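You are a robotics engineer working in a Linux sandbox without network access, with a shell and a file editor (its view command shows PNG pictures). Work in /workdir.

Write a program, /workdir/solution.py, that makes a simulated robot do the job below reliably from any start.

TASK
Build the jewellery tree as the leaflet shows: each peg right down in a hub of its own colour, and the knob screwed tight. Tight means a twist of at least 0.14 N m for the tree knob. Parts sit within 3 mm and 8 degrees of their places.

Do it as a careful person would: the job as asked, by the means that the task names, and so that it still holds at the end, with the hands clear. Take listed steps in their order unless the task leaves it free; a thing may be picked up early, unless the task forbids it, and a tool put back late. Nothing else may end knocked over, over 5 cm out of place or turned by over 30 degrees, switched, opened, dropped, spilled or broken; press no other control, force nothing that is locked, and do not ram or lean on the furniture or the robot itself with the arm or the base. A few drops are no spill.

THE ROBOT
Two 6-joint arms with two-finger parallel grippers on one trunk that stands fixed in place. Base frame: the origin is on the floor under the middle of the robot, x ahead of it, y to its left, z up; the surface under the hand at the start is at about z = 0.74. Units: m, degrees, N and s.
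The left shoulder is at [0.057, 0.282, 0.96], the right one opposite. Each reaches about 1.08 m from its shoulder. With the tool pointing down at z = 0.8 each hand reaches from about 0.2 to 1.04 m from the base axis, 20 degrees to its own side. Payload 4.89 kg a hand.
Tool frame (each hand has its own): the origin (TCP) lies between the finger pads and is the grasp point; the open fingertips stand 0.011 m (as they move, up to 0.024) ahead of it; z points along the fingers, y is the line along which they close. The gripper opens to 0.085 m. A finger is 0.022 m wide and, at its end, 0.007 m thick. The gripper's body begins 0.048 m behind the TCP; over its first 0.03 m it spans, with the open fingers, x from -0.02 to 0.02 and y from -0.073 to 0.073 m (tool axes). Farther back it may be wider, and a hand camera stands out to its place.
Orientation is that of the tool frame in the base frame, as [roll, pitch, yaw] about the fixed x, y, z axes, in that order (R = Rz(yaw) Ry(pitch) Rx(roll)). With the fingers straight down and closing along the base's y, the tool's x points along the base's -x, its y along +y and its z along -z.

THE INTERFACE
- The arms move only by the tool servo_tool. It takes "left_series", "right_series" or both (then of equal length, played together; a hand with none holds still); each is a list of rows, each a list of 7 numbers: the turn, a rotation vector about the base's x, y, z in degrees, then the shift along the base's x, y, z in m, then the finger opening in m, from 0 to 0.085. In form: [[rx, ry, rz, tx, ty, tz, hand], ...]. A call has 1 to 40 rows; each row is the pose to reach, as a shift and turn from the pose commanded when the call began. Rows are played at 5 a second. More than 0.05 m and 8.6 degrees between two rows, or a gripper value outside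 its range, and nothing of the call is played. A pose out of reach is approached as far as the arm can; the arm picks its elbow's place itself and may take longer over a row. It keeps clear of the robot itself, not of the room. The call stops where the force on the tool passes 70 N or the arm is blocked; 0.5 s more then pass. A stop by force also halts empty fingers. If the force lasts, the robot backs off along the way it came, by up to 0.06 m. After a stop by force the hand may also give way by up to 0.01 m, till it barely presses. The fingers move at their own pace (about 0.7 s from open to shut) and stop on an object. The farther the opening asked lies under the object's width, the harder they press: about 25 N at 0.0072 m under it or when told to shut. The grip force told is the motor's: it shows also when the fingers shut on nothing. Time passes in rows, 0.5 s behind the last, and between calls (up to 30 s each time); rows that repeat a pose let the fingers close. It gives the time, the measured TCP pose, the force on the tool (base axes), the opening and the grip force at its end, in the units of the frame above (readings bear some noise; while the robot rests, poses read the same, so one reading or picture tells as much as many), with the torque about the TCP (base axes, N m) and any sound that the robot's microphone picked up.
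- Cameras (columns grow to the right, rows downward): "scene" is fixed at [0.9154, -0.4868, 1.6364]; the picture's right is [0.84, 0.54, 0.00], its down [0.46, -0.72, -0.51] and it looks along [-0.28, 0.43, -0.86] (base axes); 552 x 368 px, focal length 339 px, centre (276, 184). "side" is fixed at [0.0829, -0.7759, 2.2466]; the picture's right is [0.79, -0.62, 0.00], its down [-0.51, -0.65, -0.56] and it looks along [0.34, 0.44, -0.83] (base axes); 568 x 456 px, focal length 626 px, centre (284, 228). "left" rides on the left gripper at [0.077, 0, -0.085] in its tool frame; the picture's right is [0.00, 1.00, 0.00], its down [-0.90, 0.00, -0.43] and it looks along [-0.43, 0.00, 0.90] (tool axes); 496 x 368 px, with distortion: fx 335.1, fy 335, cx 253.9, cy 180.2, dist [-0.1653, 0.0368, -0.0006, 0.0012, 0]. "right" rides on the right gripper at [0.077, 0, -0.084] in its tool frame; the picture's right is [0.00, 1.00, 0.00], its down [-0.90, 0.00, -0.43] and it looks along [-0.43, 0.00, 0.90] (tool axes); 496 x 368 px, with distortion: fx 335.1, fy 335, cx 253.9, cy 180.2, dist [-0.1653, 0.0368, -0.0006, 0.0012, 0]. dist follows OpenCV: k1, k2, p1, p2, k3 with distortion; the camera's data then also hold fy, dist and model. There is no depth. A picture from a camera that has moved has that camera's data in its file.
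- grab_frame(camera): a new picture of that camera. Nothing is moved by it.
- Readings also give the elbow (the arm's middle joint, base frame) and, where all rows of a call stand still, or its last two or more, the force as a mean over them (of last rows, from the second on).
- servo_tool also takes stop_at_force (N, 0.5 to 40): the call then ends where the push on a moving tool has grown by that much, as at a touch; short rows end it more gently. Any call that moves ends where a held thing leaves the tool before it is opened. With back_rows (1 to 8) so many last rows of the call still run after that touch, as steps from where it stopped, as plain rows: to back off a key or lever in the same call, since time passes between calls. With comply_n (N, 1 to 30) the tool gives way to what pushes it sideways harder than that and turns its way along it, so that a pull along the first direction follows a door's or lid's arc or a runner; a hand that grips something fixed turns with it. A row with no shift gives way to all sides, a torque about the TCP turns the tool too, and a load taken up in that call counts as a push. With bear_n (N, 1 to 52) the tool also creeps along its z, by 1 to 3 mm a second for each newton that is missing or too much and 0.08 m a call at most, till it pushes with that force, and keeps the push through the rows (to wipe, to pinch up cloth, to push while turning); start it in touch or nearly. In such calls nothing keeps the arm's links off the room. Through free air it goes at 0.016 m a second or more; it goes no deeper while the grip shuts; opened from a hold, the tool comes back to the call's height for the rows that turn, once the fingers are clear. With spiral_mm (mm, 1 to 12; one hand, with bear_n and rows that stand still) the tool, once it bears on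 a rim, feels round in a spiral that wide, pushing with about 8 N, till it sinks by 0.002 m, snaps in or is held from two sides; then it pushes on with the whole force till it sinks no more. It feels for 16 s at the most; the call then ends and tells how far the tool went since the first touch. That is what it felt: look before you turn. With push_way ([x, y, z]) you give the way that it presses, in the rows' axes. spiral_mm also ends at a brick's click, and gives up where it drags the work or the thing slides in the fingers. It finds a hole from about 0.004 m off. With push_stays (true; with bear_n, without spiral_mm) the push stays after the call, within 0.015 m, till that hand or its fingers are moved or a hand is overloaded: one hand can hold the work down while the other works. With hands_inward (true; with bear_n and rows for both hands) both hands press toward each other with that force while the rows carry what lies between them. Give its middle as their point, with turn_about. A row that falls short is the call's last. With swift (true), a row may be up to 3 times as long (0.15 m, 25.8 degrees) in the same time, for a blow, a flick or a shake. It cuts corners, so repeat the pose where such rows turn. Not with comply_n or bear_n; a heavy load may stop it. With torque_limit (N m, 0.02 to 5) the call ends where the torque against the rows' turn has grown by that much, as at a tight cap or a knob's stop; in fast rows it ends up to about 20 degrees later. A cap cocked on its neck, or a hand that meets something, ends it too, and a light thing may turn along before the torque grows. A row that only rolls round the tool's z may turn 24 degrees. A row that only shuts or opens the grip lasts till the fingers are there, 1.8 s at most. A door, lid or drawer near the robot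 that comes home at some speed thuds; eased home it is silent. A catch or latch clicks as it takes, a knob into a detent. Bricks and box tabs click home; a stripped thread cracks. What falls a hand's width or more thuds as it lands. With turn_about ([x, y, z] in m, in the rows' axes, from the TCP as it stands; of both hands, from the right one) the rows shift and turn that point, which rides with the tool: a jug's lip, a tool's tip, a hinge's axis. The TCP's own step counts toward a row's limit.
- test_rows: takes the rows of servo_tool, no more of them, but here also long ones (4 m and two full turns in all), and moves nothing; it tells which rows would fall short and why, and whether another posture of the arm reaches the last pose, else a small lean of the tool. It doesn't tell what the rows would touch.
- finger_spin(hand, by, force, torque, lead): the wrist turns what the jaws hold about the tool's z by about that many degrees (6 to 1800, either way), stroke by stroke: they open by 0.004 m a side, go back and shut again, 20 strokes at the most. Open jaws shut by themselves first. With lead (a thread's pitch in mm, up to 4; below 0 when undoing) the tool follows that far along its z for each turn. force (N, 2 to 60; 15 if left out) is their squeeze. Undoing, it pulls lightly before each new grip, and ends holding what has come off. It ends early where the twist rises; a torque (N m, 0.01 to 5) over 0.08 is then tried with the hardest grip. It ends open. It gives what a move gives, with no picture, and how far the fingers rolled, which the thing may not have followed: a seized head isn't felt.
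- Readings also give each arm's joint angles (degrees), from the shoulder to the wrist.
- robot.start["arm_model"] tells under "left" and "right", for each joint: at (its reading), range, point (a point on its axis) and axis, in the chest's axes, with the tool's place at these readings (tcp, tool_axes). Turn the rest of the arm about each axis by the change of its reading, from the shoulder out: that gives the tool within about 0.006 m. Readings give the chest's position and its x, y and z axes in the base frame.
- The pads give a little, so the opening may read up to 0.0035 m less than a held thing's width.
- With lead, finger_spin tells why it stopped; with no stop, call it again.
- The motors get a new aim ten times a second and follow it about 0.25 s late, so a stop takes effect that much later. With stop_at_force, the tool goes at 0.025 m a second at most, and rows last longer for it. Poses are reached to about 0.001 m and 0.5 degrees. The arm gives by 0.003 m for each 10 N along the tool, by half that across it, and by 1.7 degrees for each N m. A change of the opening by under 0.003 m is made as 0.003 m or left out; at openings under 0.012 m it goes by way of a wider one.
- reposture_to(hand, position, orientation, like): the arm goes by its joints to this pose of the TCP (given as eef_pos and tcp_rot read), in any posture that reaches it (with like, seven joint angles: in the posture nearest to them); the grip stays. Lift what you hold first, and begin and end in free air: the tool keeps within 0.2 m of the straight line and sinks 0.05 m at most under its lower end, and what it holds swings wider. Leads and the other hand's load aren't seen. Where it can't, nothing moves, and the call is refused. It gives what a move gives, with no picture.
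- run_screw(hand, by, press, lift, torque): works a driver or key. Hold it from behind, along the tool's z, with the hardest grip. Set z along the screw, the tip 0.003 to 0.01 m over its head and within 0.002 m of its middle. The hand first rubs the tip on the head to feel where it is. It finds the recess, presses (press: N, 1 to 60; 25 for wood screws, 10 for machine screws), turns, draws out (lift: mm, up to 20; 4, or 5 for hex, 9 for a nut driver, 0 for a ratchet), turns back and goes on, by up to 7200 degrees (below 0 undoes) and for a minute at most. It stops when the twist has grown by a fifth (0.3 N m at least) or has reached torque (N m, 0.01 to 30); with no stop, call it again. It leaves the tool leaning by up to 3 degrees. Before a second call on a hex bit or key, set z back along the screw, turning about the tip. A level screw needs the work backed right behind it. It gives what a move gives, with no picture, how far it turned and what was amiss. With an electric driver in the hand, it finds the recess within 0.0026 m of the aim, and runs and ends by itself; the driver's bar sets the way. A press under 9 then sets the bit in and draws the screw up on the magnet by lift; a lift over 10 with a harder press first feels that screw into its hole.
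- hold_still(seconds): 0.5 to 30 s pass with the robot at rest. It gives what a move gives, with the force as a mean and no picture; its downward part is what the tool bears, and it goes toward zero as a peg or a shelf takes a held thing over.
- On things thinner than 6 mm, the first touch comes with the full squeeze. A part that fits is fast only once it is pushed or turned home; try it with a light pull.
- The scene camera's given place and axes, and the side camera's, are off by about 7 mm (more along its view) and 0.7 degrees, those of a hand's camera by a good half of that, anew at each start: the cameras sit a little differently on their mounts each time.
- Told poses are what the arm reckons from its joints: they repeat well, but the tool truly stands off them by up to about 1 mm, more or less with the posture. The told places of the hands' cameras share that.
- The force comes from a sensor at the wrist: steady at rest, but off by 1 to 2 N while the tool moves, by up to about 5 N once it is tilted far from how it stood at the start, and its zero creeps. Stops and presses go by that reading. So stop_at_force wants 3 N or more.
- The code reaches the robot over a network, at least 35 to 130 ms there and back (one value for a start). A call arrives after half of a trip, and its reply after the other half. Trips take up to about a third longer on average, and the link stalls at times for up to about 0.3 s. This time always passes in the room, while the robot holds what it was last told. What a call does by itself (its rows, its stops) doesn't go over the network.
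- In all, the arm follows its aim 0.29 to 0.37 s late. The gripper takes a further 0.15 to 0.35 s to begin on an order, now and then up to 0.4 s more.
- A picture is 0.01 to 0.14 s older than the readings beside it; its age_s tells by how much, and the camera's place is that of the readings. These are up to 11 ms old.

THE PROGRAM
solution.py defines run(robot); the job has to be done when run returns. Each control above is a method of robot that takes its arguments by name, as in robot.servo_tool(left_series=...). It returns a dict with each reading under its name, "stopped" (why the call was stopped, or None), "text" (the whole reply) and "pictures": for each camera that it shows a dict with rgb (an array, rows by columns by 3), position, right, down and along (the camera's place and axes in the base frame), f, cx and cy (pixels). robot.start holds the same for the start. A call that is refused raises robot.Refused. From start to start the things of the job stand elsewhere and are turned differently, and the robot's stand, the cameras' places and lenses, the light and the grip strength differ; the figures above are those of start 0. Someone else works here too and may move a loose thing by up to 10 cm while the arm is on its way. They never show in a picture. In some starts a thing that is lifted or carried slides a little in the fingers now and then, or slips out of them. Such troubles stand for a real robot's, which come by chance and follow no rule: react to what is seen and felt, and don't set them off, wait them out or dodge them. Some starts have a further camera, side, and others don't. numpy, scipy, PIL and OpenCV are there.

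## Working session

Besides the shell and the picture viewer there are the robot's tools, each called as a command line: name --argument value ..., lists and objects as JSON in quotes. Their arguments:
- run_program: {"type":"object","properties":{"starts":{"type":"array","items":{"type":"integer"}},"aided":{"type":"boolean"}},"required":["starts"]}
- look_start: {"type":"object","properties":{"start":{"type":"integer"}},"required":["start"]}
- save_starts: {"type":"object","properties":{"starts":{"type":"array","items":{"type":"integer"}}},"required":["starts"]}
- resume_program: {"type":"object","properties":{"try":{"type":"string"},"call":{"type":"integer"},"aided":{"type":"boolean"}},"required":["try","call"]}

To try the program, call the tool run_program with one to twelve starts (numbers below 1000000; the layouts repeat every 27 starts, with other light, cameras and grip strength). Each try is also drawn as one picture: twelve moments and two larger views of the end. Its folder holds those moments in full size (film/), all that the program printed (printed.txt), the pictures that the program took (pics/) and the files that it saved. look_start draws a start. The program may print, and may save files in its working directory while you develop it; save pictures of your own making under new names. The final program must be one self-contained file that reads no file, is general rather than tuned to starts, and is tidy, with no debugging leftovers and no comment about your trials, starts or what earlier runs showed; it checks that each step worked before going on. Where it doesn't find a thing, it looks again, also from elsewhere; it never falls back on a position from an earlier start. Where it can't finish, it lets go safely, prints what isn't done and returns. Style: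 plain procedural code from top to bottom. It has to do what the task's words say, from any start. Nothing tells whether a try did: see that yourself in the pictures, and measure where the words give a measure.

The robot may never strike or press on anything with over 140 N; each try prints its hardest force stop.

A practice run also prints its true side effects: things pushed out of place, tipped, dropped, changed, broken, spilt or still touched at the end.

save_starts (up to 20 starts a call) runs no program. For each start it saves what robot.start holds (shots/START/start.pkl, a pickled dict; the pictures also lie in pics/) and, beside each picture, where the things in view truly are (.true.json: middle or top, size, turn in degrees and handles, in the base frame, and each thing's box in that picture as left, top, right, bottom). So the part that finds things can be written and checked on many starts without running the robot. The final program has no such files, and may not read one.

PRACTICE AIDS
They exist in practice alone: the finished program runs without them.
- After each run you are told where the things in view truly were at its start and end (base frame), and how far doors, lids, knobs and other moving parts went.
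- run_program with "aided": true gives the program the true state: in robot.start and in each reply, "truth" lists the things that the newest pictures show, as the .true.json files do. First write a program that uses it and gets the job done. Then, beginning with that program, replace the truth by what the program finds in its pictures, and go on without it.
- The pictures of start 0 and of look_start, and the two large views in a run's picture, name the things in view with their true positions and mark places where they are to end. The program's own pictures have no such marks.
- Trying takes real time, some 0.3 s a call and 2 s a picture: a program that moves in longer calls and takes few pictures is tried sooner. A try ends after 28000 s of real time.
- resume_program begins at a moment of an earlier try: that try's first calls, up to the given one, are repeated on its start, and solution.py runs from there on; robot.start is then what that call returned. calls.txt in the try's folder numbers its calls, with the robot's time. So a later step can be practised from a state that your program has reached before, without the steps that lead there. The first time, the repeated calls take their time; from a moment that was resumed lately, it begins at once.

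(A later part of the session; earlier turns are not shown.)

```bash
cd /workdir && cut -c1-260 runs/024_start7/log.txt | head -120
```

```text
things #001
rod right [0.7859 0.1671] -2.877 0.9954 ((0.3992 -43.37) (0.7285 -2.877) (0.7205 -1.071) (0.7207 0.2183) (0.7087 0.5891) (0.4642 29.23)) #002
foot down [-0.764 0.3107 0.1193] [0.6 0.7 -5.8] 
rod left [0.6649 0.1585] -38.29 0.02125 ((0.06863 -38.29) (0.0587 -36.42) (0.06605 -23.53) (0.06557 1.401) (0.04883 10.71) (0.06658 34.79)) #003
rod left [0.736 0.1068] -1.174 0.9856 ((0.3696 -47.13) (0.755 -3.529) (0.7553 -2.769) (0.7579 -2.082) (0.7651 -1.523) (0.7693 -1.174)) #004
step dish #005
look dish [1.096 0.9065 -0.078] [0.0843 -0.1923 -0.2191] 0.9482 #006
grip dish right False 0.0232 [0.96 1.23 -0.35] 31.5 0 [-8.09 -2.17 33.38] [0.683 0.183 -0.7071] 
held dish [-2.31 1.24 0.46] [-0.077 -0.9661 0.044] (0.9225 0.7877 185) #007
tree foot [-0.7 1.31 0.92] [0.009 0.039 -0.0485] (0.9536 0.5913 167) #008
entry dish right 0 75 0.1947 #009
thread 0.01 False [0.09 0.46 236.3] [0.44 0.24 0.3] 
thread 0.015 False [-0.29 -0.65 231.6] [-0.08 0.72 0.93] 
thread 0.02 False [0.12 0.26 225.6] [0.17 0.07 -0.37] 
thread 0.03 False [0.17 -0.11 215.8] [1.76 2.1 0.31] 
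thread 0.08 False [-0.25 -0.02 165.7] [0 1.09 0.61] 
thread 0.16 False [0 0.28 86.14] [-0.24 0.11 -0.73] 
thread 0.241 False [-0.05 0.18 5.54] [-0.04 0.33 -0.36] 
landed True [0.21 -0.17 1.54] [0.17 0.93 1.79] 
step spacer #010
look spacer [0.029 0.0054 -0.5648] [-0.0049 -0.0581 0.0168] 0.9802 #011
grip spacer left False 0.0209 [1.66 0.85 1.43] 31.5 0 [-8.57 0 34.57] [0.7071 0 -0.7071] 
held spacer [0.9051 1.052 -0.4758] [-0.08 1.91 0.24] (0.9619 0.1517 194) #012
tree foot [2.27 -0.5 0.01] [-0.0036 0.0199 -0.024] (0.902 0.6724 165) #013
entry spacer left 0 270 0.1982 #014
thread 0.01 False [-0.3 0.23 211.9] [0.09 -0.08 0.2] 
thread 0.015 False [0.08 0.02 206.8] [0.12 0.17 -0.01] 
thread 0.02 False [0.08 0.07 202.6] [0.04 0.03 -0.07] 
thread 0.03 False [0.09 -0.41 191.5] [-0.11 0.31 -0.07] 
thread 0.08 False [-0.18 0.14 142.7] [-0.21 -2.78 1.6] 
thread 0.16 False [0.24 0.06 61.13] [0.23 0.01 0.04] 
thread 0.217 False [-0.45 -0 5.43] [-0.03 0.11 0.26] 
landed True [0.206 0.078 0.2313] [-0.15 -0.16 1.07] 
step teal hub #015
look teal hub [0.0536 -0.1086 0.0531] [-0.0194 -0.0551 -0.2575] 0.8747 #016
grip teal hub right False 0.0379 [0.2 1.86 0.06] 32 0 [0 7.31 37.31] [-0 -0.7071 -0.7071] 
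held teal hub [-1.078 1.231 0.019] [-0.5449 -0.5656 -0.2951] (0.8734 0.8528 173) #017
tree foot [-0.8473 0.5348 0.8348] [-0.0078 -0.0057 -0.0321] (0.896 0.7965 162) #018
entry teal hub right 0 90 0.1252 #019
thread 0.01 False [-0.8 0.41 176.1] [-0.31 0.01 0.07] 
thread 0.015 False [0.36 -0 171.1] [0.13 0.04 0.65] 
thread 0.02 False [0.37 -0.01 165.6] [-0.1 -0.69 0.14] 
thread 0.03 False [0.02 -0.16 156.2] [1.68 0.1 0.58] 
thread 0.08 False [-0.24 0.08 105.7] [-0.32 0.18 0.22] 
thread 0.16 False [0.06 -0.14 25.9] [-0.37 0.34 0.12] 
thread 0.181 False [-0.33 0.03 4.6] [-0.04 -0.19 0.35] 
landed True [0.108 0.038 0.904] [-0.57 0.23 0.93] 
step teal peg #020
look teal peg [1.9 -1.78 -0.25] [0.0229 -0.0659 -0.2793] 0.9445 #021
grip teal peg left False 0.0099 [-1.15 -0.48 -2.41] 32.2 0 [-16.56 -4.44 63.98] [0.7178 0.1923 -0.6691] 
held teal peg [-0.9284 0.3842 0.3734] [0.1407 -0.274 0.1819] (0.9744 0.4443 73) #022
tree teal hub [-1.291 -0.6546 0.8911] [0.1875 -0.0335 -0.6791] (0.8787 0.7625 189) #023
entry teal peg left 1 10 0.3033 #024
press -0.1:-0,-0,-0.2 1.1:-0,-0,-0.0 2.0:-0,-0,0.2 2.8:-1,1,3.0 3.9:1,-1,4.7 5.5:0,-1,7.3 6.8:1,-1,9.7 8.5:1,-0,11.7 10.8:0,-1,12.7 13.1:-0,-1,12.8 15.4:2,-0,12.7 18.5:0,-1,12.5 19.1:1,-0,16.1 19.4:2,0,20.8 21.7:-0,-0,20.9 24.5:-0,1,21.5 #025
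relieved [-0.4 -1.05 -6.35] [-0.1427 0.5846 0.2515] 
tree teal hub [0.699 0.4213 0.1352] [0.4165 -0.3028 -0.5811] (0.8616 0.7378 139) #026
peg [0.31 -0.11 -18.21] [-0.0699 0.5471 -0] (0.9651 0.4586 110) #027
step teal peg #028
look teal peg [2.59 -3.69 -0.22] [0.0167 -0.0477 -0.0339] 0.9246 #029
grip teal peg left False 0.0099 [-1.2 -0.36 -2.77] 31.6 0.0005 [-16.56 -4.44 63.98] [0.7178 0.1923 -0.6691] 
held teal peg [-1.39 0.84 0.05] [2.96 -0.22 -2.37] (0.8279 0.4218 76) #030
tree teal hub [1.24 1.39 0.18] [0.2657 -0.2724 -0.0377] (0.8936 0.8143 171) #031
entry teal peg left 0 10 0.3039 #032
press -0.9:0,-0,0.1 0.8:0,0,-0.0 2.7:0,-0,-0.1 3.4:0,0,1.3 6.0:0,0,2.6 8.4:0,-1,4.5 10.0:0,0,5.4 12.3:0,0,5.5 15.2:0,0,5.5 17.4:-1,0,5.3 19.5:-1,1,7.9 19.7:-0,0,15.6 20.2:-1,0,20.5 23.1:0,1,19.2 #033
relieved [-0.52 -0.75 -5.49] [0.2994 0.5989 0.4069] 
tree teal hub [0.5515 -0.9799 -0.4532] [-0.353 -0.3204 0.6322] (0.8915 0.7209 115) #034
peg [-0.12 -0.13 -17.58] [-0.1939 0.7005 0] (0.931 0.4749 110) #035
step teal peg #036
look teal peg [2.23 -3.26 -0.15] [0.0151 -0.0433 -0.1711] 0.9444 #037
grip teal peg left False 0.0099 [-1.26 -0.48 -2.22] 24.2 0.002 [-17.42 -4.67 61.01] [0.8101 0.2171 -0.5446] 
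held teal peg [0.2919 0.7933 0.6907] [-0.0722 0.4305 -0.0852] (0.8797 0.4728 89) #038
tree teal hub [-0.16 -1.62 -0.07] [-0.2916 0.1324 -0.5275] (0.8532 0.8383 125) #039
entry teal peg left 3 -40 0.4363 #040
press -0.4:-0,-0,0.1 1.5:-0,-0,0.3 1.9:0,-1,2.5 3.5:0,-2,3.2 5.4:-0,-1,3.6 7.6:1,-2,4.8 9.9:0,-1,5.1 12.5:1,-1,5.1 15.4:1,-1,4.8 17.3:1,-1,5.2 18.4:1,-1,7.8 18.5:1,-2,11.8 18.7:1,-1,16.3 21.0:1,-0,17.9 21.5:1,0,20.6 23.7:2,0,21.3 #041
relieved [0.9 -1.47 -5.56] [-0.2508 0.7456 -0.7431] 
tree teal hub [-1.57 -1.49 0.64] [-0.0608 0.1651 -0.7184] (0.8605 0.6531 64) #042
peg [0.21 0.42 -18.21] [0.25 1.39 0] (0.9363 0.3016 102) #043
step teal peg #044
look teal peg [-2.79 3.49 0.06] [0.0003 -0.0009 -0.0749] 0 #045
look teal peg [-0.0679 -0.3293 -0.2399] [0.0271 -0.0784 -0.0527] 0.9655 #046
grip teal peg left False 0.0099 [-0.97 -0.52 -1.94] 31.8 0 [-17.42 -4.67 61.01] [0.8101 0.2171 -0.5446] 
held teal peg [0.0292 0.5959 -0.566] [-0.0868 -0.2834 -0.159] (0.9012 0.4201 84) #047
tree teal hub [-0.6493 -0.0174 -0.1823] [0.3093 0.2655 -0.0715] (0.9333 0.8158 105) #048
entry teal peg left 2 -40 0.5418 #049
press -1.0:-0,0,0.2 1.3:-0,0,0.0 2.3:0,1,1.5 3.6:-0,0,2.9 5.1:0,-1,3.6 7.0:0,-1,5.0 10.1:1,-1,5.8 12.3:2,-0,5.8 14.7:1,0,6.0 17.7:1,-0,6.0 18.3:1,-2,9.3 18.4:1,-1,14.5 18.8:1,-0,19.0 20.6:0,-0,20.2 23.8:-0,-0,20.3 #050
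relieved [0.34 -1.11 -5.46] [0.37 0.09 1.32] 
tree teal hub [-0.5637 0.8125 0.0132] [0.1653 0.0896 -0.2486] (0.9575 0.697 58) #051
peg [0.23 0.36 -17.71] [-0.526 -0.0774 -0.0001] (0.9835 0.3543 102) #052
step spacer #053
rod left [0.7346 0.1059] -0.03473 0.9987 ((0.3333 -45.69) (0.5625 -13.93) (0.6163 -6.677) (0.6496 -0.03473) (0.6309 1.231) (0.5847 5.278)) #054
look spacer [0.1469 0.8212 -0.2868] [0.0434 -0.0461 0.0064] 0.9907 #055
grip spacer right False 0.0209 [1.98 1.22 -0.41] 32 0 [-7.42 -4.28 34.57] [0.6124 0.3536 -0.7071] 
held spacer [0.24 1.2 -1.8] [-0.221 0.8162 0.4151] (0.95 0 192) #056
tree foot [-0.014 1.018 1.254] [-0.0073 0.001 -0.0313] (0.8593 0.793 167) #057
entry spacer right 0 330 0.2113 #058
thread 0.01 False [0.37 0.31 142.1] [0.31 0.01 0.59] 
thread 0.015 False [-0.16 0.1 137.1] [0.31 -0.41 0.1] 
thread 0.02 False [-0.36 0.18 131.7] [-0.17 -0.27 0.91] 
thread 0.03 False [0.13 -0.45 122.5] [-0.42 -0.28 0.65] 
thread 0.08 False [-0.02 0.26 71.88] [0.3 -0.38 0.94] 
thread 0.147 False [0.24 -0.22 4.88] [0.14 -0.22 0.76] 
landed True [-0.128 0.144 0.5837] [0.58 0.11 1.77] 
step pink hub #059
look pink hub [-0.1178 1.029 0.557] [0.0746 -0.0298 -0.1938] 0.9026 #060
grip pink hub right False 0.0379 [2.24 1.35 -0.16] 31.7 0 [-5.17 5.17 37.31] [0.5 -0.5 -0.7071] 
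held pink hub [-0.2905 0.8622 0.3009] [0.3944 -0.3008 0.13] (0.8837 0.8396 174) #061
tree foot [0.2843 0.5782 0.64] [0.0121 0.0118 -0.0222] (0.8742 0.8092 141) #062
entry pink hub right 0 90 0.1141 #063
thread 0.01 False [0.07 0.09 106] [-0.36 -0.1 0.37] 
thread 0.015 False [-0.03 -0.28 101.5] [-0.28 -0.19 1.06] 
thread 0.02 False [0.26 -0.16 95.05] [0.12 0.12 0.16] 
thread 0.03 False [-0.12 -0.22 86.75] [-0.47 -1.24 0.14] 
thread 0.08 False [0.19 0.15 35.85] [-0.74 -0.42 0.78] 
thread 0.111 False [-0.15 0.18 5.45] [1 -0.46 1.96] 
landed True [-0.3 -0.408 0.8509] [0.54 0.62 1.58] 
step spacer #064
rod right [0.7332 0.106] -6.228 0.9675 ((0.4572 -42.57) (0.7608 -6.228) (0.717 -3.067) (0.7196 -2.676) (0.7269 -2.291) (0.4819 15.37)) #065
look spacer [-0.29 1.5 -0.24] [0.0297 0.0236 -0.0135] 0.9187 #066
grip spacer right False 0.0209 [2.34 1.06 -0.74] 31.9 0 [-4.28 -7.42 34.57] [0.3536 0.6124 -0.7071] 
held spacer [-0.5465 1.01 -0.801] [0.04 2.19 -0.12] (0.8542 0.1483 190) #067
```

```bash
cd /workdir && grep -h -E "^(spin|knob touch|landed|foot down|put)" runs/02[34]*/log.txt | cut -c1-420 | awk '!/^landed/ || NR%4==0'; tail -3 runs/024_start7/calls.txt; cat tmp/src_v1/p7* | sed -n '/def measure_peg/,/^def /p'
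```

```text
landed True [0.012 -0.272 0.9536] [0.58 0.44 0.9] 
put pink peg [0.3517 0.4525 -0.1228] [0.9 -1 0.7] 
landed True [-0.01 -0.21 1.5] [0.21 0.18 1.8] 
knob touch [0.16 1.03 10.74] [0 2.2 0] #138
spin [-0.84 0.53 8.64] [0.27 0.93 -0.19] 0.0421 {'stopped': None, 'time_s': 1644.2, 'fingers rolled': 910.0, 'strokes': 6, 'pictures': {}} #139
spin [-0.04 0.53 6.04] [-0.34 0.3 -0.12] 0.041 {'stopped': None, 'time_s': 1708.4, 'fingers rolled': 900.0, 'strokes': 6, 'pictures': {}} #140
spin [-0.44 0.33 4.34] [0.05 0.24 -0.61] 0.041 {'stopped': 'the twist at the wrist rose to the torque asked for', 'time_s': 1770.0, 'fingers rolled': 664.0, 'strokes': 6, 'pictures': {}} #141
foot down [0.2063 -0.8595 -0.0807] [0.9 0.4 -4.3] 
landed True [-0.224 0.27 0.7955] [0.2 0 2.26] 
landed True [-0.302 -0.212 0.3474] [0.01 0.97 1.03] 
landed True [0.144 -0.13 1.229] [-0.46 -0.61 1.45] 
foot down [0.18 0.23 6.82] [1.5 1.3 -8] 
landed True [0.014 0.414 0.052] [0.38 -0.7 0.18] 
put pink hub [0.3106 -0 -0.0495] [0.8 -0.6 -0.3] 
landed True [0.356 0.602 0.5958] [-0.34 -0.48 0.61] 
foot down [-0.764 0.3107 0.1193] [0.6 0.7 -5.8] 
landed True [0.108 0.038 0.904] [-0.57 0.23 0.93] 
landed True [-0.122 -0.062 0.352] [1.2 -0.07 1.26] 
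put yellow peg [-0.3673 -0.3 0.0212] [2.3 -1.5 1] 
foot down [-0.1058 -0.3745 1.119] [-1.3 -0.1 -5.4] 
landed True [0.07 -0.01 1.52] [0.36 0.4 1.44] 
596 1028.6 s grab_frame
597 1035.8 s servo_tool
598 1037.1 s servo_tool
def measure_peg(views, peg):
    hub = anchor_for(peg['kind'])
    seat = hub['pose'] @ socket(peg['kind'].split()[0], peg['slot'])
    peg['pose'] = shifted(seat, -SOCKET_DEPTH * seat[:3, 2])
    slack = np.zeros((6, 5))
    slack[:3, :3], slack[3:, 3:] = seat[:3, :3] * (0.0005, 0.0005, 0.005), seat[:3, :2] * 1
    fit_well(views, peg, slack)
    note('peg', (inverse(seat) @ peg['pose'])[:3, 3] * 1000, turn_of((inverse(seat) @ peg['pose'])[:3, :3]), agreement(views, peg), view=views, show=[peg])


def measure_rod():
```

```bash
cd /workdir && grep -h -E "^(press|peg|relieved)" runs/024_start1/log.txt runs/024_start4/log.txt | cut -c1-330 | tail -48; grep -h -A3 "^foot down" runs/024_start*/log.txt | cut -c1-120
```

```text
press -0.5:0,-0,-0.3 0.7:0,-0,0.1 2.1:-0,0,1.9 3.0:-0,-0,2.6 4.0:-0,0,3.5 6.3:1,0,5.8 7.6:2,0,7.9 10.0:1,1,8.3 13.4:1,0,7.9 15.1:1,1,7.7 17.4:2,1,7.9 18.4:2,0,12.5 18.8:1,-1,19.0 19.5:-0,0,26.1 #024
relieved [0.54 -1.09 -1.41] [1.115 0.3146 0.5729] 
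peg [-0.01 0.36 -18.22] [0.0511 0.7872 0.0002] (0.8919 0.4886 109) #026
press -0.8:-0,0,0.2 0.8:-0,0,0.4 1.7:0,1,2.3 2.5:-0,-0,3.8 3.2:0,1,5.1 5.4:1,1,7.4 6.7:0,1,9.5 9.0:1,1,11.2 11.7:-0,1,11.1 14.0:-0,1,11.1 16.2:0,2,11.4 18.0:0,1,12.9 18.1:0,1,17.7 18.5:2,1,24.3 20.4:0,2,25.1 22.5:0,2,25.7 #032
relieved [0.55 -0.41 -4.75] [-0.5806 0.0722 0.6581] 
peg [0.26 0.27 -18.27] [-0.2559 0.8917 0.0001] (0.9478 0.3548 110) #034
press -0.5:-0,0,0.2 1.5:0,0,0.9 1.8:-0,-1,1.1 2.7:0,-1,3.4 3.0:0,1,4.6 4.8:1,0,7.0 6.2:1,0,9.2 7.5:2,1,11.2 9.1:2,1,12.4 11.9:1,1,12.5 14.7:2,1,12.6 16.6:2,2,12.7 18.7:2,1,14.6 18.8:0,1,18.8 19.9:1,-0,22.0 22.4:2,-0,22.5 #040
relieved [0.26 -1.54 -4.5] [0.3771 0.3384 1.173] 
peg [0.13 0.36 -17.33] [0.8412 0.3666 0] (0.928 0.3865 112) #042
press -0.9:-0,0,-0.1 1.0:-0,-0,-0.0 2.2:-0,-0,0.4 2.6:0,0,3.1 4.0:-0,1,4.3 5.4:0,1,5.8 6.9:-0,1,7.4 8.2:1,1,10.1 11.3:0,2,10.9 13.5:-1,1,10.7 16.2:-0,2,10.1 18.6:0,1,10.6 18.9:-0,-0,14.4 19.0:1,-0,19.7 19.2:1,-0,23.8 21.2:0,1,25.2 23.6:-1,1,26.1 #048
relieved [-0.14 -1.52 -5.45] [-0.637 0.2603 0.2963] 
peg [0.25 0.28 -17.56] [-0.0366 -0.2324 -0] (0.9498 0.4374 109) #050
press -0.7:0,0,0.3 0.6:0,0,0.6 1.3:-0,1,1.8 2.6:0,1,2.9 4.2:0,-0,3.8 6.0:0,1,5.6 7.7:1,1,7.2 10.3:1,1,7.2 13.2:2,0,7.7 15.6:1,1,7.6 17.4:2,1,8.3 18.4:0,3,13.0 19.2:0,5,16.8/t1 19.7:-0,8,21.7/t1 20.0:-1,10,26.4/t1 #078
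relieved [0.28 -1.65 -0.86] [0.0046 0.7386 -0.076] 
peg [0.25 -0.02 -17.46] [0.0791 0.282 0] (0.8642 0.4866 94) #080
press -0.5:0,-1,0.1 0.7:-0,-0,1.2 1.9:0,-1,2.0 3.7:0,-0,3.0 5.2:0,-0,4.0 6.9:-0,-0,5.0 9.4:1,-0,5.3 11.6:1,-1,5.4 15.2:-0,1,5.5 17.2:-0,1,5.3 17.9:2,0,9.6 18.2:2,3,12.9 19.3:1,5,16.5/t1 19.3:1,6,19.9/t1 20.2:-0,8,23.1/t1 20.5:-0,10,27.0/t1 #086
relieved [-0.83 -1.82 -0.88] [-0.21 1.37 -1.42] 
peg [-0.18 -0.28 -16.94] [-0.5909 0.9643 0.0001] (0.8879 0.3079 96) #088
press -0.8:1,-1,0.4 0.3:-0,-0,0.4 1.7:-0,0,1.7 1.8:1,0,4.2 4.4:0,1,5.5 5.3:-0,1,6.8 7.2:0,0,8.3 9.6:0,1,8.9 11.8:0,0,8.8 14.4:-1,1,9.0 16.6:-2,1,9.4 18.4:-2,1,10.2 18.7:-0,3,14.1 19.6:-1,4,16.6 20.0:-0,6,20.7/t1 20.7:-0,9,25.7/t1 #094
relieved [0.6524 -1.164 -1.096] [0.0804 -0.1755 0.7655] 
peg [0.14 0.36 -17.28] [1.149 1.177 0.0004] (0.9113 0.2771 96) #096
press -0.4:1,1,-0.5 0.6:1,1,-0.2 2.0:1,1,1.9 2.4:0,-0,3.3 3.5:1,1,5.1 6.0:-0,1,6.4 6.4:0,1,8.0 8.3:1,2,10.2 10.8:-0,3,11.3 13.6:0,2,11.2 15.9:1,3,11.0 18.0:1,3,11.2 18.9:1,5,14.8 19.6:1,7,18.6/t1 19.8:0,9,23.0/t1 20.4:-0,11,27.0/t1 #102
relieved [-0.93 -1.65 -0.97] [-0.1119 0.7405 -0.9957] 
peg [-0.08 -0.32 -17.03] [-0.96 1.49 0] (0.8463 0.4138 93) #104
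press -0.7:0,0,-0.3 1.3:0,-0,0.3 2.5:1,0,1.4 3.3:0,0,3.6 5.0:0,1,5.9 6.7:1,-0,8.2 8.6:2,0,11.0 11.2:2,0,10.9 13.1:1,0,11.5 16.0:2,1,11.1 18.0:2,1,11.5 19.5:3,0,15.1 21.4:2,0,18.5 23.4:2,0,19.8 #024
relieved [0.27 -0.12 -5.73] [0.6421 0.4948 0.6699] 
peg [0.19 0.25 -17.9] [-0.1459 0.3652 0] (0.9314 0.4954 109) #026
press 0.2:-0,-0,-0.2 0.8:-0,-0,-0.1 2.3:-0,-1,1.4 3.7:0,0,1.7 5.5:0,-1,3.8 7.5:1,-1,5.2 10.4:2,-0,5.3 12.2:1,-1,5.3 15.1:0,-0,5.6 18.2:1,-0,5.5 18.4:1,-0,11.1 18.4:2,-0,15.5 19.7:2,-0,19.5 22.7:3,0,19.6 #032
relieved [0.34 -0.59 -4.91] [0.42 -0.53 1.31] 
peg [0.06 0.08 -17.62] [-0.0597 0.6076 -0.0001] (0.9503 0.439 110) #034
press -0.8:-0,0,0.3 0.6:0,1,-0.3 1.8:-0,1,1.7 2.6:0,-0,3.8 3.3:-0,-1,4.9 4.6:0,0,7.4 6.1:0,-1,9.6 7.8:0,-1,11.6 9.5:0,0,12.1 12.4:0,-0,12.4 14.9:1,0,12.2 17.2:0,0,12.3 19.4:1,0,14.2 21.2:-0,-1,14.4 24.0:1,0,14.4 #040
relieved [-0.07 -0.1 -6.61] [0.5183 -0.4619 0.5853] 
peg [0.39 -0.01 -17.58] [-0.2555 0.196 -0.0001] (0.9436 0.4514 110) #042
press -0.1:-0,0,-0.1 0.9:-0,0,0.3 1.7:-0,-0,2.6 3.0:-0,1,3.1 4.9:-1,0,5.1 6.7:0,0,6.7 8.6:-1,0,7.6 11.2:-0,1,7.8 13.5:-1,1,7.8 15.6:-1,1,7.9 17.6:-0,2,9.5 17.9:-0,1,14.4 18.9:0,-1,19.2 21.3:1,-1,19.6 23.1:1,1,19.9 #048
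relieved [0.45 -1.68 -5.33] [0.0915 -0.3382 1.203] 
peg [0.3 0.06 -17.99] [-0.3016 0.1533 -0.0001] (0.9639 0.413 109) #050
press -0.4:-0,0,-0.1 0.7:1,0,-0.1 1.8:0,-1,1.3 3.1:1,0,3.0 4.8:0,-1,5.6 6.2:0,1,7.4 8.8:1,1,9.1 11.0:0,1,8.7/t1 13.2:0,1,9.9/t2 14.9:0,2,11.6/t2 16.9:1,2,11.8/t2 19.1:-0,2,11.7/t2 21.4:1,3,13.0/t2 22.6:1,4,14.9/t2 #082
relieved [0.99 -4.54 -1.31] [0.23 -2.54 2.53] 
peg [0.26 -0.39 -10.23] [-2.36 2.81 -0.02] (0.4443 0.136 106) #084
press -0.3:-0,0,0.2 0.7:0,-0,1.3 0.8:0,0,6.3 2.3:-0,0,6.1 3.5:-0,0,7.4 5.0:-0,1,9.0 7.2:-0,1,9.3/t1 10.0:0,1,9.2/t1 11.8:0,2,9.9/t2 14.4:0,2,12.0/t2 16.9:0,3,12.2/t2 18.7:-0,3,13.1/t2 20.3:-1,4,14.3/t2 22.2:-0,5,16.5/t3 24.4:-1,5,16.9/t3 #090
relieved [-1.47 -6.62 -1.74] [-0.9 -2.6 2.47] 
peg [0.24 -0.05 -3.71] [-1.84 2.35 -0.02] (0.3422 0.2099 116) #092
press -0.9:0,-0,0.1 0.9:0,-0,-0.2 1.6:1,-0,2.8 2.8:1,0,3.9 3.8:0,-0,5.1 5.4:1,0,7.7 7.2:0,0,9.1 10.3:-0,0,9.0/t1 12.3:0,1,9.4/t2 13.3:0,2,12.2/t2 15.8:0,2,11.5/t2 18.0:0,2,11.8/t2 20.1:1,3,13.6/t2 21.2:0,4,15.5/t2 23.2:0,5,17.8/t2 #098
relieved [0.14 -4.99 -1.69] [1.19 -2.71 1.4] 
peg [-0.728 0.7803 -0.9105] [-1.45 3.52 0] (0.5546 0.146 129) #100
press -1.2:-0,-0,-0.4 1.3:-0,0,-0.4 1.7:-0,-0,0.5 3.2:0,-0,1.6 5.7:0,-1,2.6 7.9:0,-0,4.0 10.0:0,-1,3.8 12.3:-1,0,3.7 15.3:1,0,4.1 17.4:0,1,3.6 18.4:0,0,7.5 19.5:0,2,10.5/t1 21.8:-0,2,11.5/t1 24.3:-0,2,11.4/t1 #106
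relieved [-0.2 -1.51 -5.03] [-0.3604 -0.0878 0.2912] 
peg [-0.26 0.02 -17.22] [0.21 0.4227 0.0032] (0.8527 0.3362 96) #108
foot down [0.2063 -0.8595 -0.0807] [0.9 0.4 -4.3] 
rod left [0.6812 0.0588] -14.4 0.9986 ((0.2734 -57.39) (0.6485 -16.34) (0.6539 -14.91) (0.6527 -14.77) (0.6511 -14.64) (
step dish #004
look dish [1.61 -1.26 -0.28] [-0.0574 -0.0209 -0.0564] 0.996 #005
--
foot down [0.18 0.23 6.82] [1.5 1.3 -8] 
rod left [0.5812 0.0009] -80.64 0.9691 ((0.8758 -80.64) (0.8274 5.636) (0.8344 6.239) (0.835 6.462) (0.8332 6.73) (0.835
step dish #004
look dish [0.3 1.37 -0.79] [-0.05 0.0293 -0.0494] 0.9949 #005
--
foot down [-0.764 0.3107 0.1193] [0.6 0.7 -5.8] 
rod left [0.6649 0.1585] -38.29 0.02125 ((0.06863 -38.29) (0.0587 -36.42) (0.06605 -23.53) (0.06557 1.401) (0.04883 10.7
rod left [0.736 0.1068] -1.174 0.9856 ((0.3696 -47.13) (0.755 -3.529) (0.7553 -2.769) (0.7579 -2.082) (0.7651 -1.523) (0
step dish #005
--
foot down [-0.1058 -0.3745 1.119] [-1.3 -0.1 -5.4] 
rod left [0.6412 0.0209] 5.699 0.9985 ((0.353 -39.72) (0.6897 4.919) (0.7039 5.289) (0.7105 5.699) (0.7102 5.972) (0.709
step dish #004
look dish [0.3791 -0.1125 -0.3761] [-0.1206 -0.1287 -0.0507] 0.9685 #005
```

```bash
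cd /workdir && for r in 023_start2 024_start7 024_start8 024_start16; do echo $r; grep -A60 "^step yellow peg" runs/$r/log.txt | grep -E "^(press|peg|grip|entry|TROUBLE)" | cut -c1-330 | head -16; done
```

```text
023_start2
grip yellow peg right False 0.0097 [-0.85 -0.03 1.58] 
entry yellow peg right 1 1.614e-05 0.1905 #109
press -0.7:0,-0,-0.2 -0.3:0,-0,-0.5 1.1:1,-0,-0.6 1.8:0,-0,-0.3 3.2:0,-1,-0.4 4.4:0,-1,1.2 6.5:0,-1,2.0 8.2:1,0,3.4 9.8:-1,-1,3.8 11.6:-0,-1,4.1 13.9:-1,-0,3.0 15.7:-1,-1,3.8 18.0:-1,-1,3.8 19.6:-0,-0,3.9 20.1:1,-0,7.3 20.5:0,1,10.3 21.4:0,3,12.4 22.1:-0,4,15.9 22.3:1,6,18.3 22.7:1,9,23.2 
peg [-0.34 -0.2 -17.57] [-0.18 2.34 -0] (0.8711 0.276 94) #111
grip yellow peg right False 0.0097 [-0.47 0.11 0.88] 
entry yellow peg right 0 7.981e-08 0.2181 #116
press -0.7:0,0,0.1 -0.0:-0,0,0.1 1.2:-0,0,-0.0 2.3:-0,0,-0.0 2.6:0,-0,0.1 3.6:0,-0,3.1 4.6:-0,-1,4.5 5.9:-1,-0,6.0 7.6:-1,1,8.2 8.7:-1,1,9.3 10.8:-1,2,11.1 11.7:-1,2,12.0 13.7:0,2,11.8 16.0:-1,2,12.2 18.4:-0,3,12.1 19.9:-0,3,12.4 21.0:0,4,16.0 21.1:-0,6,19.9 21.7:0,9,24.5 
peg [0.26 -0.22 -17.55] [-0.4043 0.6834 0] (0.885 0.1956 95) #118
grip yellow peg right False 0.0101 [-1.18 -0.39 1.35] 
entry yellow peg right 3 15 0.1843 #123
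press -1.7:0,0,-0.5 -0.3:0,0,-0.0 1.4:0,1,-0.6 1.6:1,0,-0.7 2.8:1,0,-0.5 3.6:1,1,0.2 4.5:0,1,4.1 6.4:0,0,3.6 8.0:-1,1,6.4 9.6:-1,0,7.5 10.8:0,1,8.2 13.6:-0,1,7.8 15.0:1,1,7.4 16.4:-0,1,8.7 18.4:-1,1,9.0 20.3:-0,1,9.2 22.2:-0,1,8.8 23.8:-1,1,8.9 
peg [-0.48 -0.01 -19.84] [0.2 3.44 0] (0.6014 0 91) #125
grip yellow peg right False 0.0101 [-1.03 -0.24 2.04] 
entry yellow peg right 2 27 0.2789 #130
press -1.5:0,-0,0.3 -0.5:0,-0,0.2 0.7:1,0,0.2 2.0:0,0,0.2 2.6:1,1,1.1 3.3:0,0,2.1 5.1:1,0,3.2 6.7:1,-0,4.6 8.0:-0,-0,5.5 9.5:0,-0,6.2 11.8:1,0,6.5 13.5:0,0,6.3 15.4:0,0,6.4 17.2:1,1,6.6 19.7:0,-1,6.1 20.1:0,-0,8.1 22.0:1,1,9.4 24.1:-0,1,9.6 
peg [0.01 -0.38 -17.42] [-0.3563 0.063 0] (0.8574 0.3828 96) #132
024_start7
grip yellow peg right False 0.0097 [0.86 -0.73 1.37] 31.4 0 [-17.15 0 43.98] [0.7431 -0 -0.6691] 
entry yellow peg right 2 6.092e-06 0.3083 #079
press -0.7:-0,0,0.9 -0.5:0,1,5.2 2.0:-0,2,2.8 2.2:-2,3,5.6 2.3:-2,2,8.0 3.2:-1,2,9.7 6.3:-0,2,9.2/t1 9.0:0,2,8.6/t1 11.7:0,2,8.8/t2 13.2:1,2,9.4/t2 15.3:0,3,10.9/t2 17.7:0,3,11.3/t3 20.8:0,3,9.7/t3 24.0:-0,2,8.6/t4 #080
peg [0.81 -0.12 -31.67] [0.03 -1.57 -0.01] (0.1226 0.1478 65) #082
grip yellow peg right False 0.0097 [1.21 -1.09 0.58] 31.5 0.0005 [-17.15 -0 43.98] [0.7431 0 -0.6691] 
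entry yellow peg right 3 40 0.5164 #087
press -0.7:0,0,0.0 0.9:0,-0,-0.1 1.9:-0,-0,2.0 3.0:1,-1,3.4 5.0:0,-0,4.3 6.0:1,-0,6.0 7.8:1,-0,7.6 10.0:1,0,8.4 12.5:0,0,7.4 14.9:-0,-0,7.9 17.4:-0,-0,8.6 18.6:2,1,10.0 19.2:0,3,13.5 19.7:1,5,16.3/t1 19.8:0,7,20.3/t1 20.5:-1,9,23.7/t1 20.3:0,11,27.7/t1 #088
peg [-0.12 -0.41 -17.74] [-1.32 0.5 0.01] (0.8405 0.3047 87) #090
grip yellow peg right False 0.0097 [1.52 -0.5 0.63] 31.6 0 [-18.03 -0 41.01] [0.8387 0 -0.5446] 
entry yellow peg right 1 -25 0.4215 #095
press -0.0:0,-1,0.2 0.8:0,-0,0.2 1.6:1,0,2.5 1.7:1,1,4.9 4.2:-0,1,6.8 5.4:2,2,6.4 6.9:1,1,7.5 9.1:2,2,9.5 12.0:1,1,9.2 13.8:1,2,9.3 15.5:2,2,10.4 17.6:3,4,11.3 17.8:1,5,14.9 18.7:1,6,18.2 19.2:2,9,22.4 19.3:3,11,26.3 #096
peg [0.2 0.46 -17.89] [1.7 1.25 0] (0.877 0.248 91) #098
grip yellow peg right False 0.0097 [1.92 1.09 -0.84] 31.8 0.0005 [-21.98 0 29.06] [0.866 -0 0.5] 
grip yellow peg left False 0.0097 [1.5 0.55 1.01] 31.9 0.0005 [-20.75 0 44.98] [0.7431 -0 -0.6691] 
entry yellow peg left 0 -12 0.2862 #104
press -1.1:-0,0,0.1 0.7:0,0,0.1 2.1:0,0,0.4 2.6:0,0,3.2 3.8:-1,0,5.1 5.2:-0,0,6.7 6.7:-0,1,9.0 8.6:-0,1,9.1/t1 10.6:1,1,9.7/t1 13.1:1,2,10.6/t2 13.7:1,4,14.2/t2 14.9:1,5,15.7/t2 17.3:1,5,16.0/t2 19.6:1,5,16.7/t2 21.1:3,7,18.6/t2 22.2:3,8,21.2/t2 23.5:3,9,23.1/t3 #105
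024_start8
024_start16
grip yellow peg right False 0.0096 [1.2 0.81 -1.97] 44.9 0 [-17.15 -0 43.98] [0.7431 0 -0.6691] 
entry yellow peg right 2 -1.237e-05 0.1903 #077
press 0.0:0,-0,0.4 1.8:0,0,0.3 2.6:0,0,1.5 3.0:-0,0,3.8 5.0:2,1,5.7 6.8:1,0,7.7 8.2:0,2,10.0 9.4:-0,3,11.8 12.1:1,3,11.6 14.5:-0,2,13.0 17.0:0,2,12.4 18.8:-1,3,12.9 20.1:-1,5,15.0 21.1:-0,6,18.3/t1 21.5:0,8,22.7/t1 21.6:0,11,28.0/t1 #078
peg [0.19 0.1 -17.39] [0.2449 0.4896 0.0001] (0.9156 0.2353 94) #080
grip yellow peg right False 0.0099 [1.78 1.42 -1.52] 45.3 0.0005 [-20.04 -5.37 44.98] [0.7178 0.1923 -0.6691] 
entry yellow peg right 0 -15 0.1852 #085
press -0.5:0,-1,-0.3 1.3:1,-1,-0.8 2.2:0,-1,-1.0 3.9:-0,-1,0.2 6.3:-0,-0,2.0 7.9:-1,-1,3.1 10.0:0,-0,3.6 12.2:2,1,3.4 15.0:1,-0,3.9 17.9:0,-1,3.2 19.6:1,-0,6.1 20.1:1,0,9.3 21.2:2,2,12.6/t1 21.9:1,4,15.7/t1 22.3:2,6,19.3/t1 24.7:-0,7,20.3/t1 #086
peg [-0.06 0.07 -17.13] [0.2089 0.7591 -0] (0.8654 0.2362 94) #088
grip yellow peg right False 0.0099 [1.39 1.73 -1.32] 45 0 [-20.04 -5.37 44.98] [0.7178 0.1923 -0.6691] 
entry yellow peg right 3 -15 0.1849 #093
press -1.1:-0,0,1.2 -0.8:-1,1,4.7 -0.2:-1,1,7.2 0.2:0,2,9.9 0.8:-2,3,12.3 3.1:-0,3,11.8/t1 6.3:-1,2,10.2/t2 9.5:-1,2,9.0/t3 11.9:0,1,9.0/t4 14.7:0,1,7.0/t5 19.1:-0,-1,2.5/t5 21.7:-1,-3,1.8/t5 24.6:0,-3,2.4/t5 #094
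peg [0.88 0.05 -38.07] [-0.03 -1.79 -0] (0 0.311 62) #096
grip yellow peg right False 0.0099 [1.6 1.18 -1.82] 44.3 0.0005 [-20.04 -5.37 44.98] [0.7178 0.1923 -0.6691] 
entry yellow peg right 1 10 0.3803 #101
press -0.4:-0,0,0.3 0.6:-0,-0,0.4 1.6:-0,-1,2.2 2.6:0,-1,3.9 3.2:1,0,4.8 5.1:2,1,7.2 7.4:1,-0,8.6 8.9:1,1,10.6 11.9:-0,1,9.7 13.7:1,1,10.2 15.9:1,1,10.1 18.3:1,2,11.8 19.1:1,4,15.8/t1 19.5:0,6,19.7/t1 21.2:-0,7,21.3/t1 23.4:-0,7,21.6/t1 #102
peg [-0.12 -0.13 -17.38] [-0.8 1.31 0.01] (0.7881 0.4446 94) #104
```

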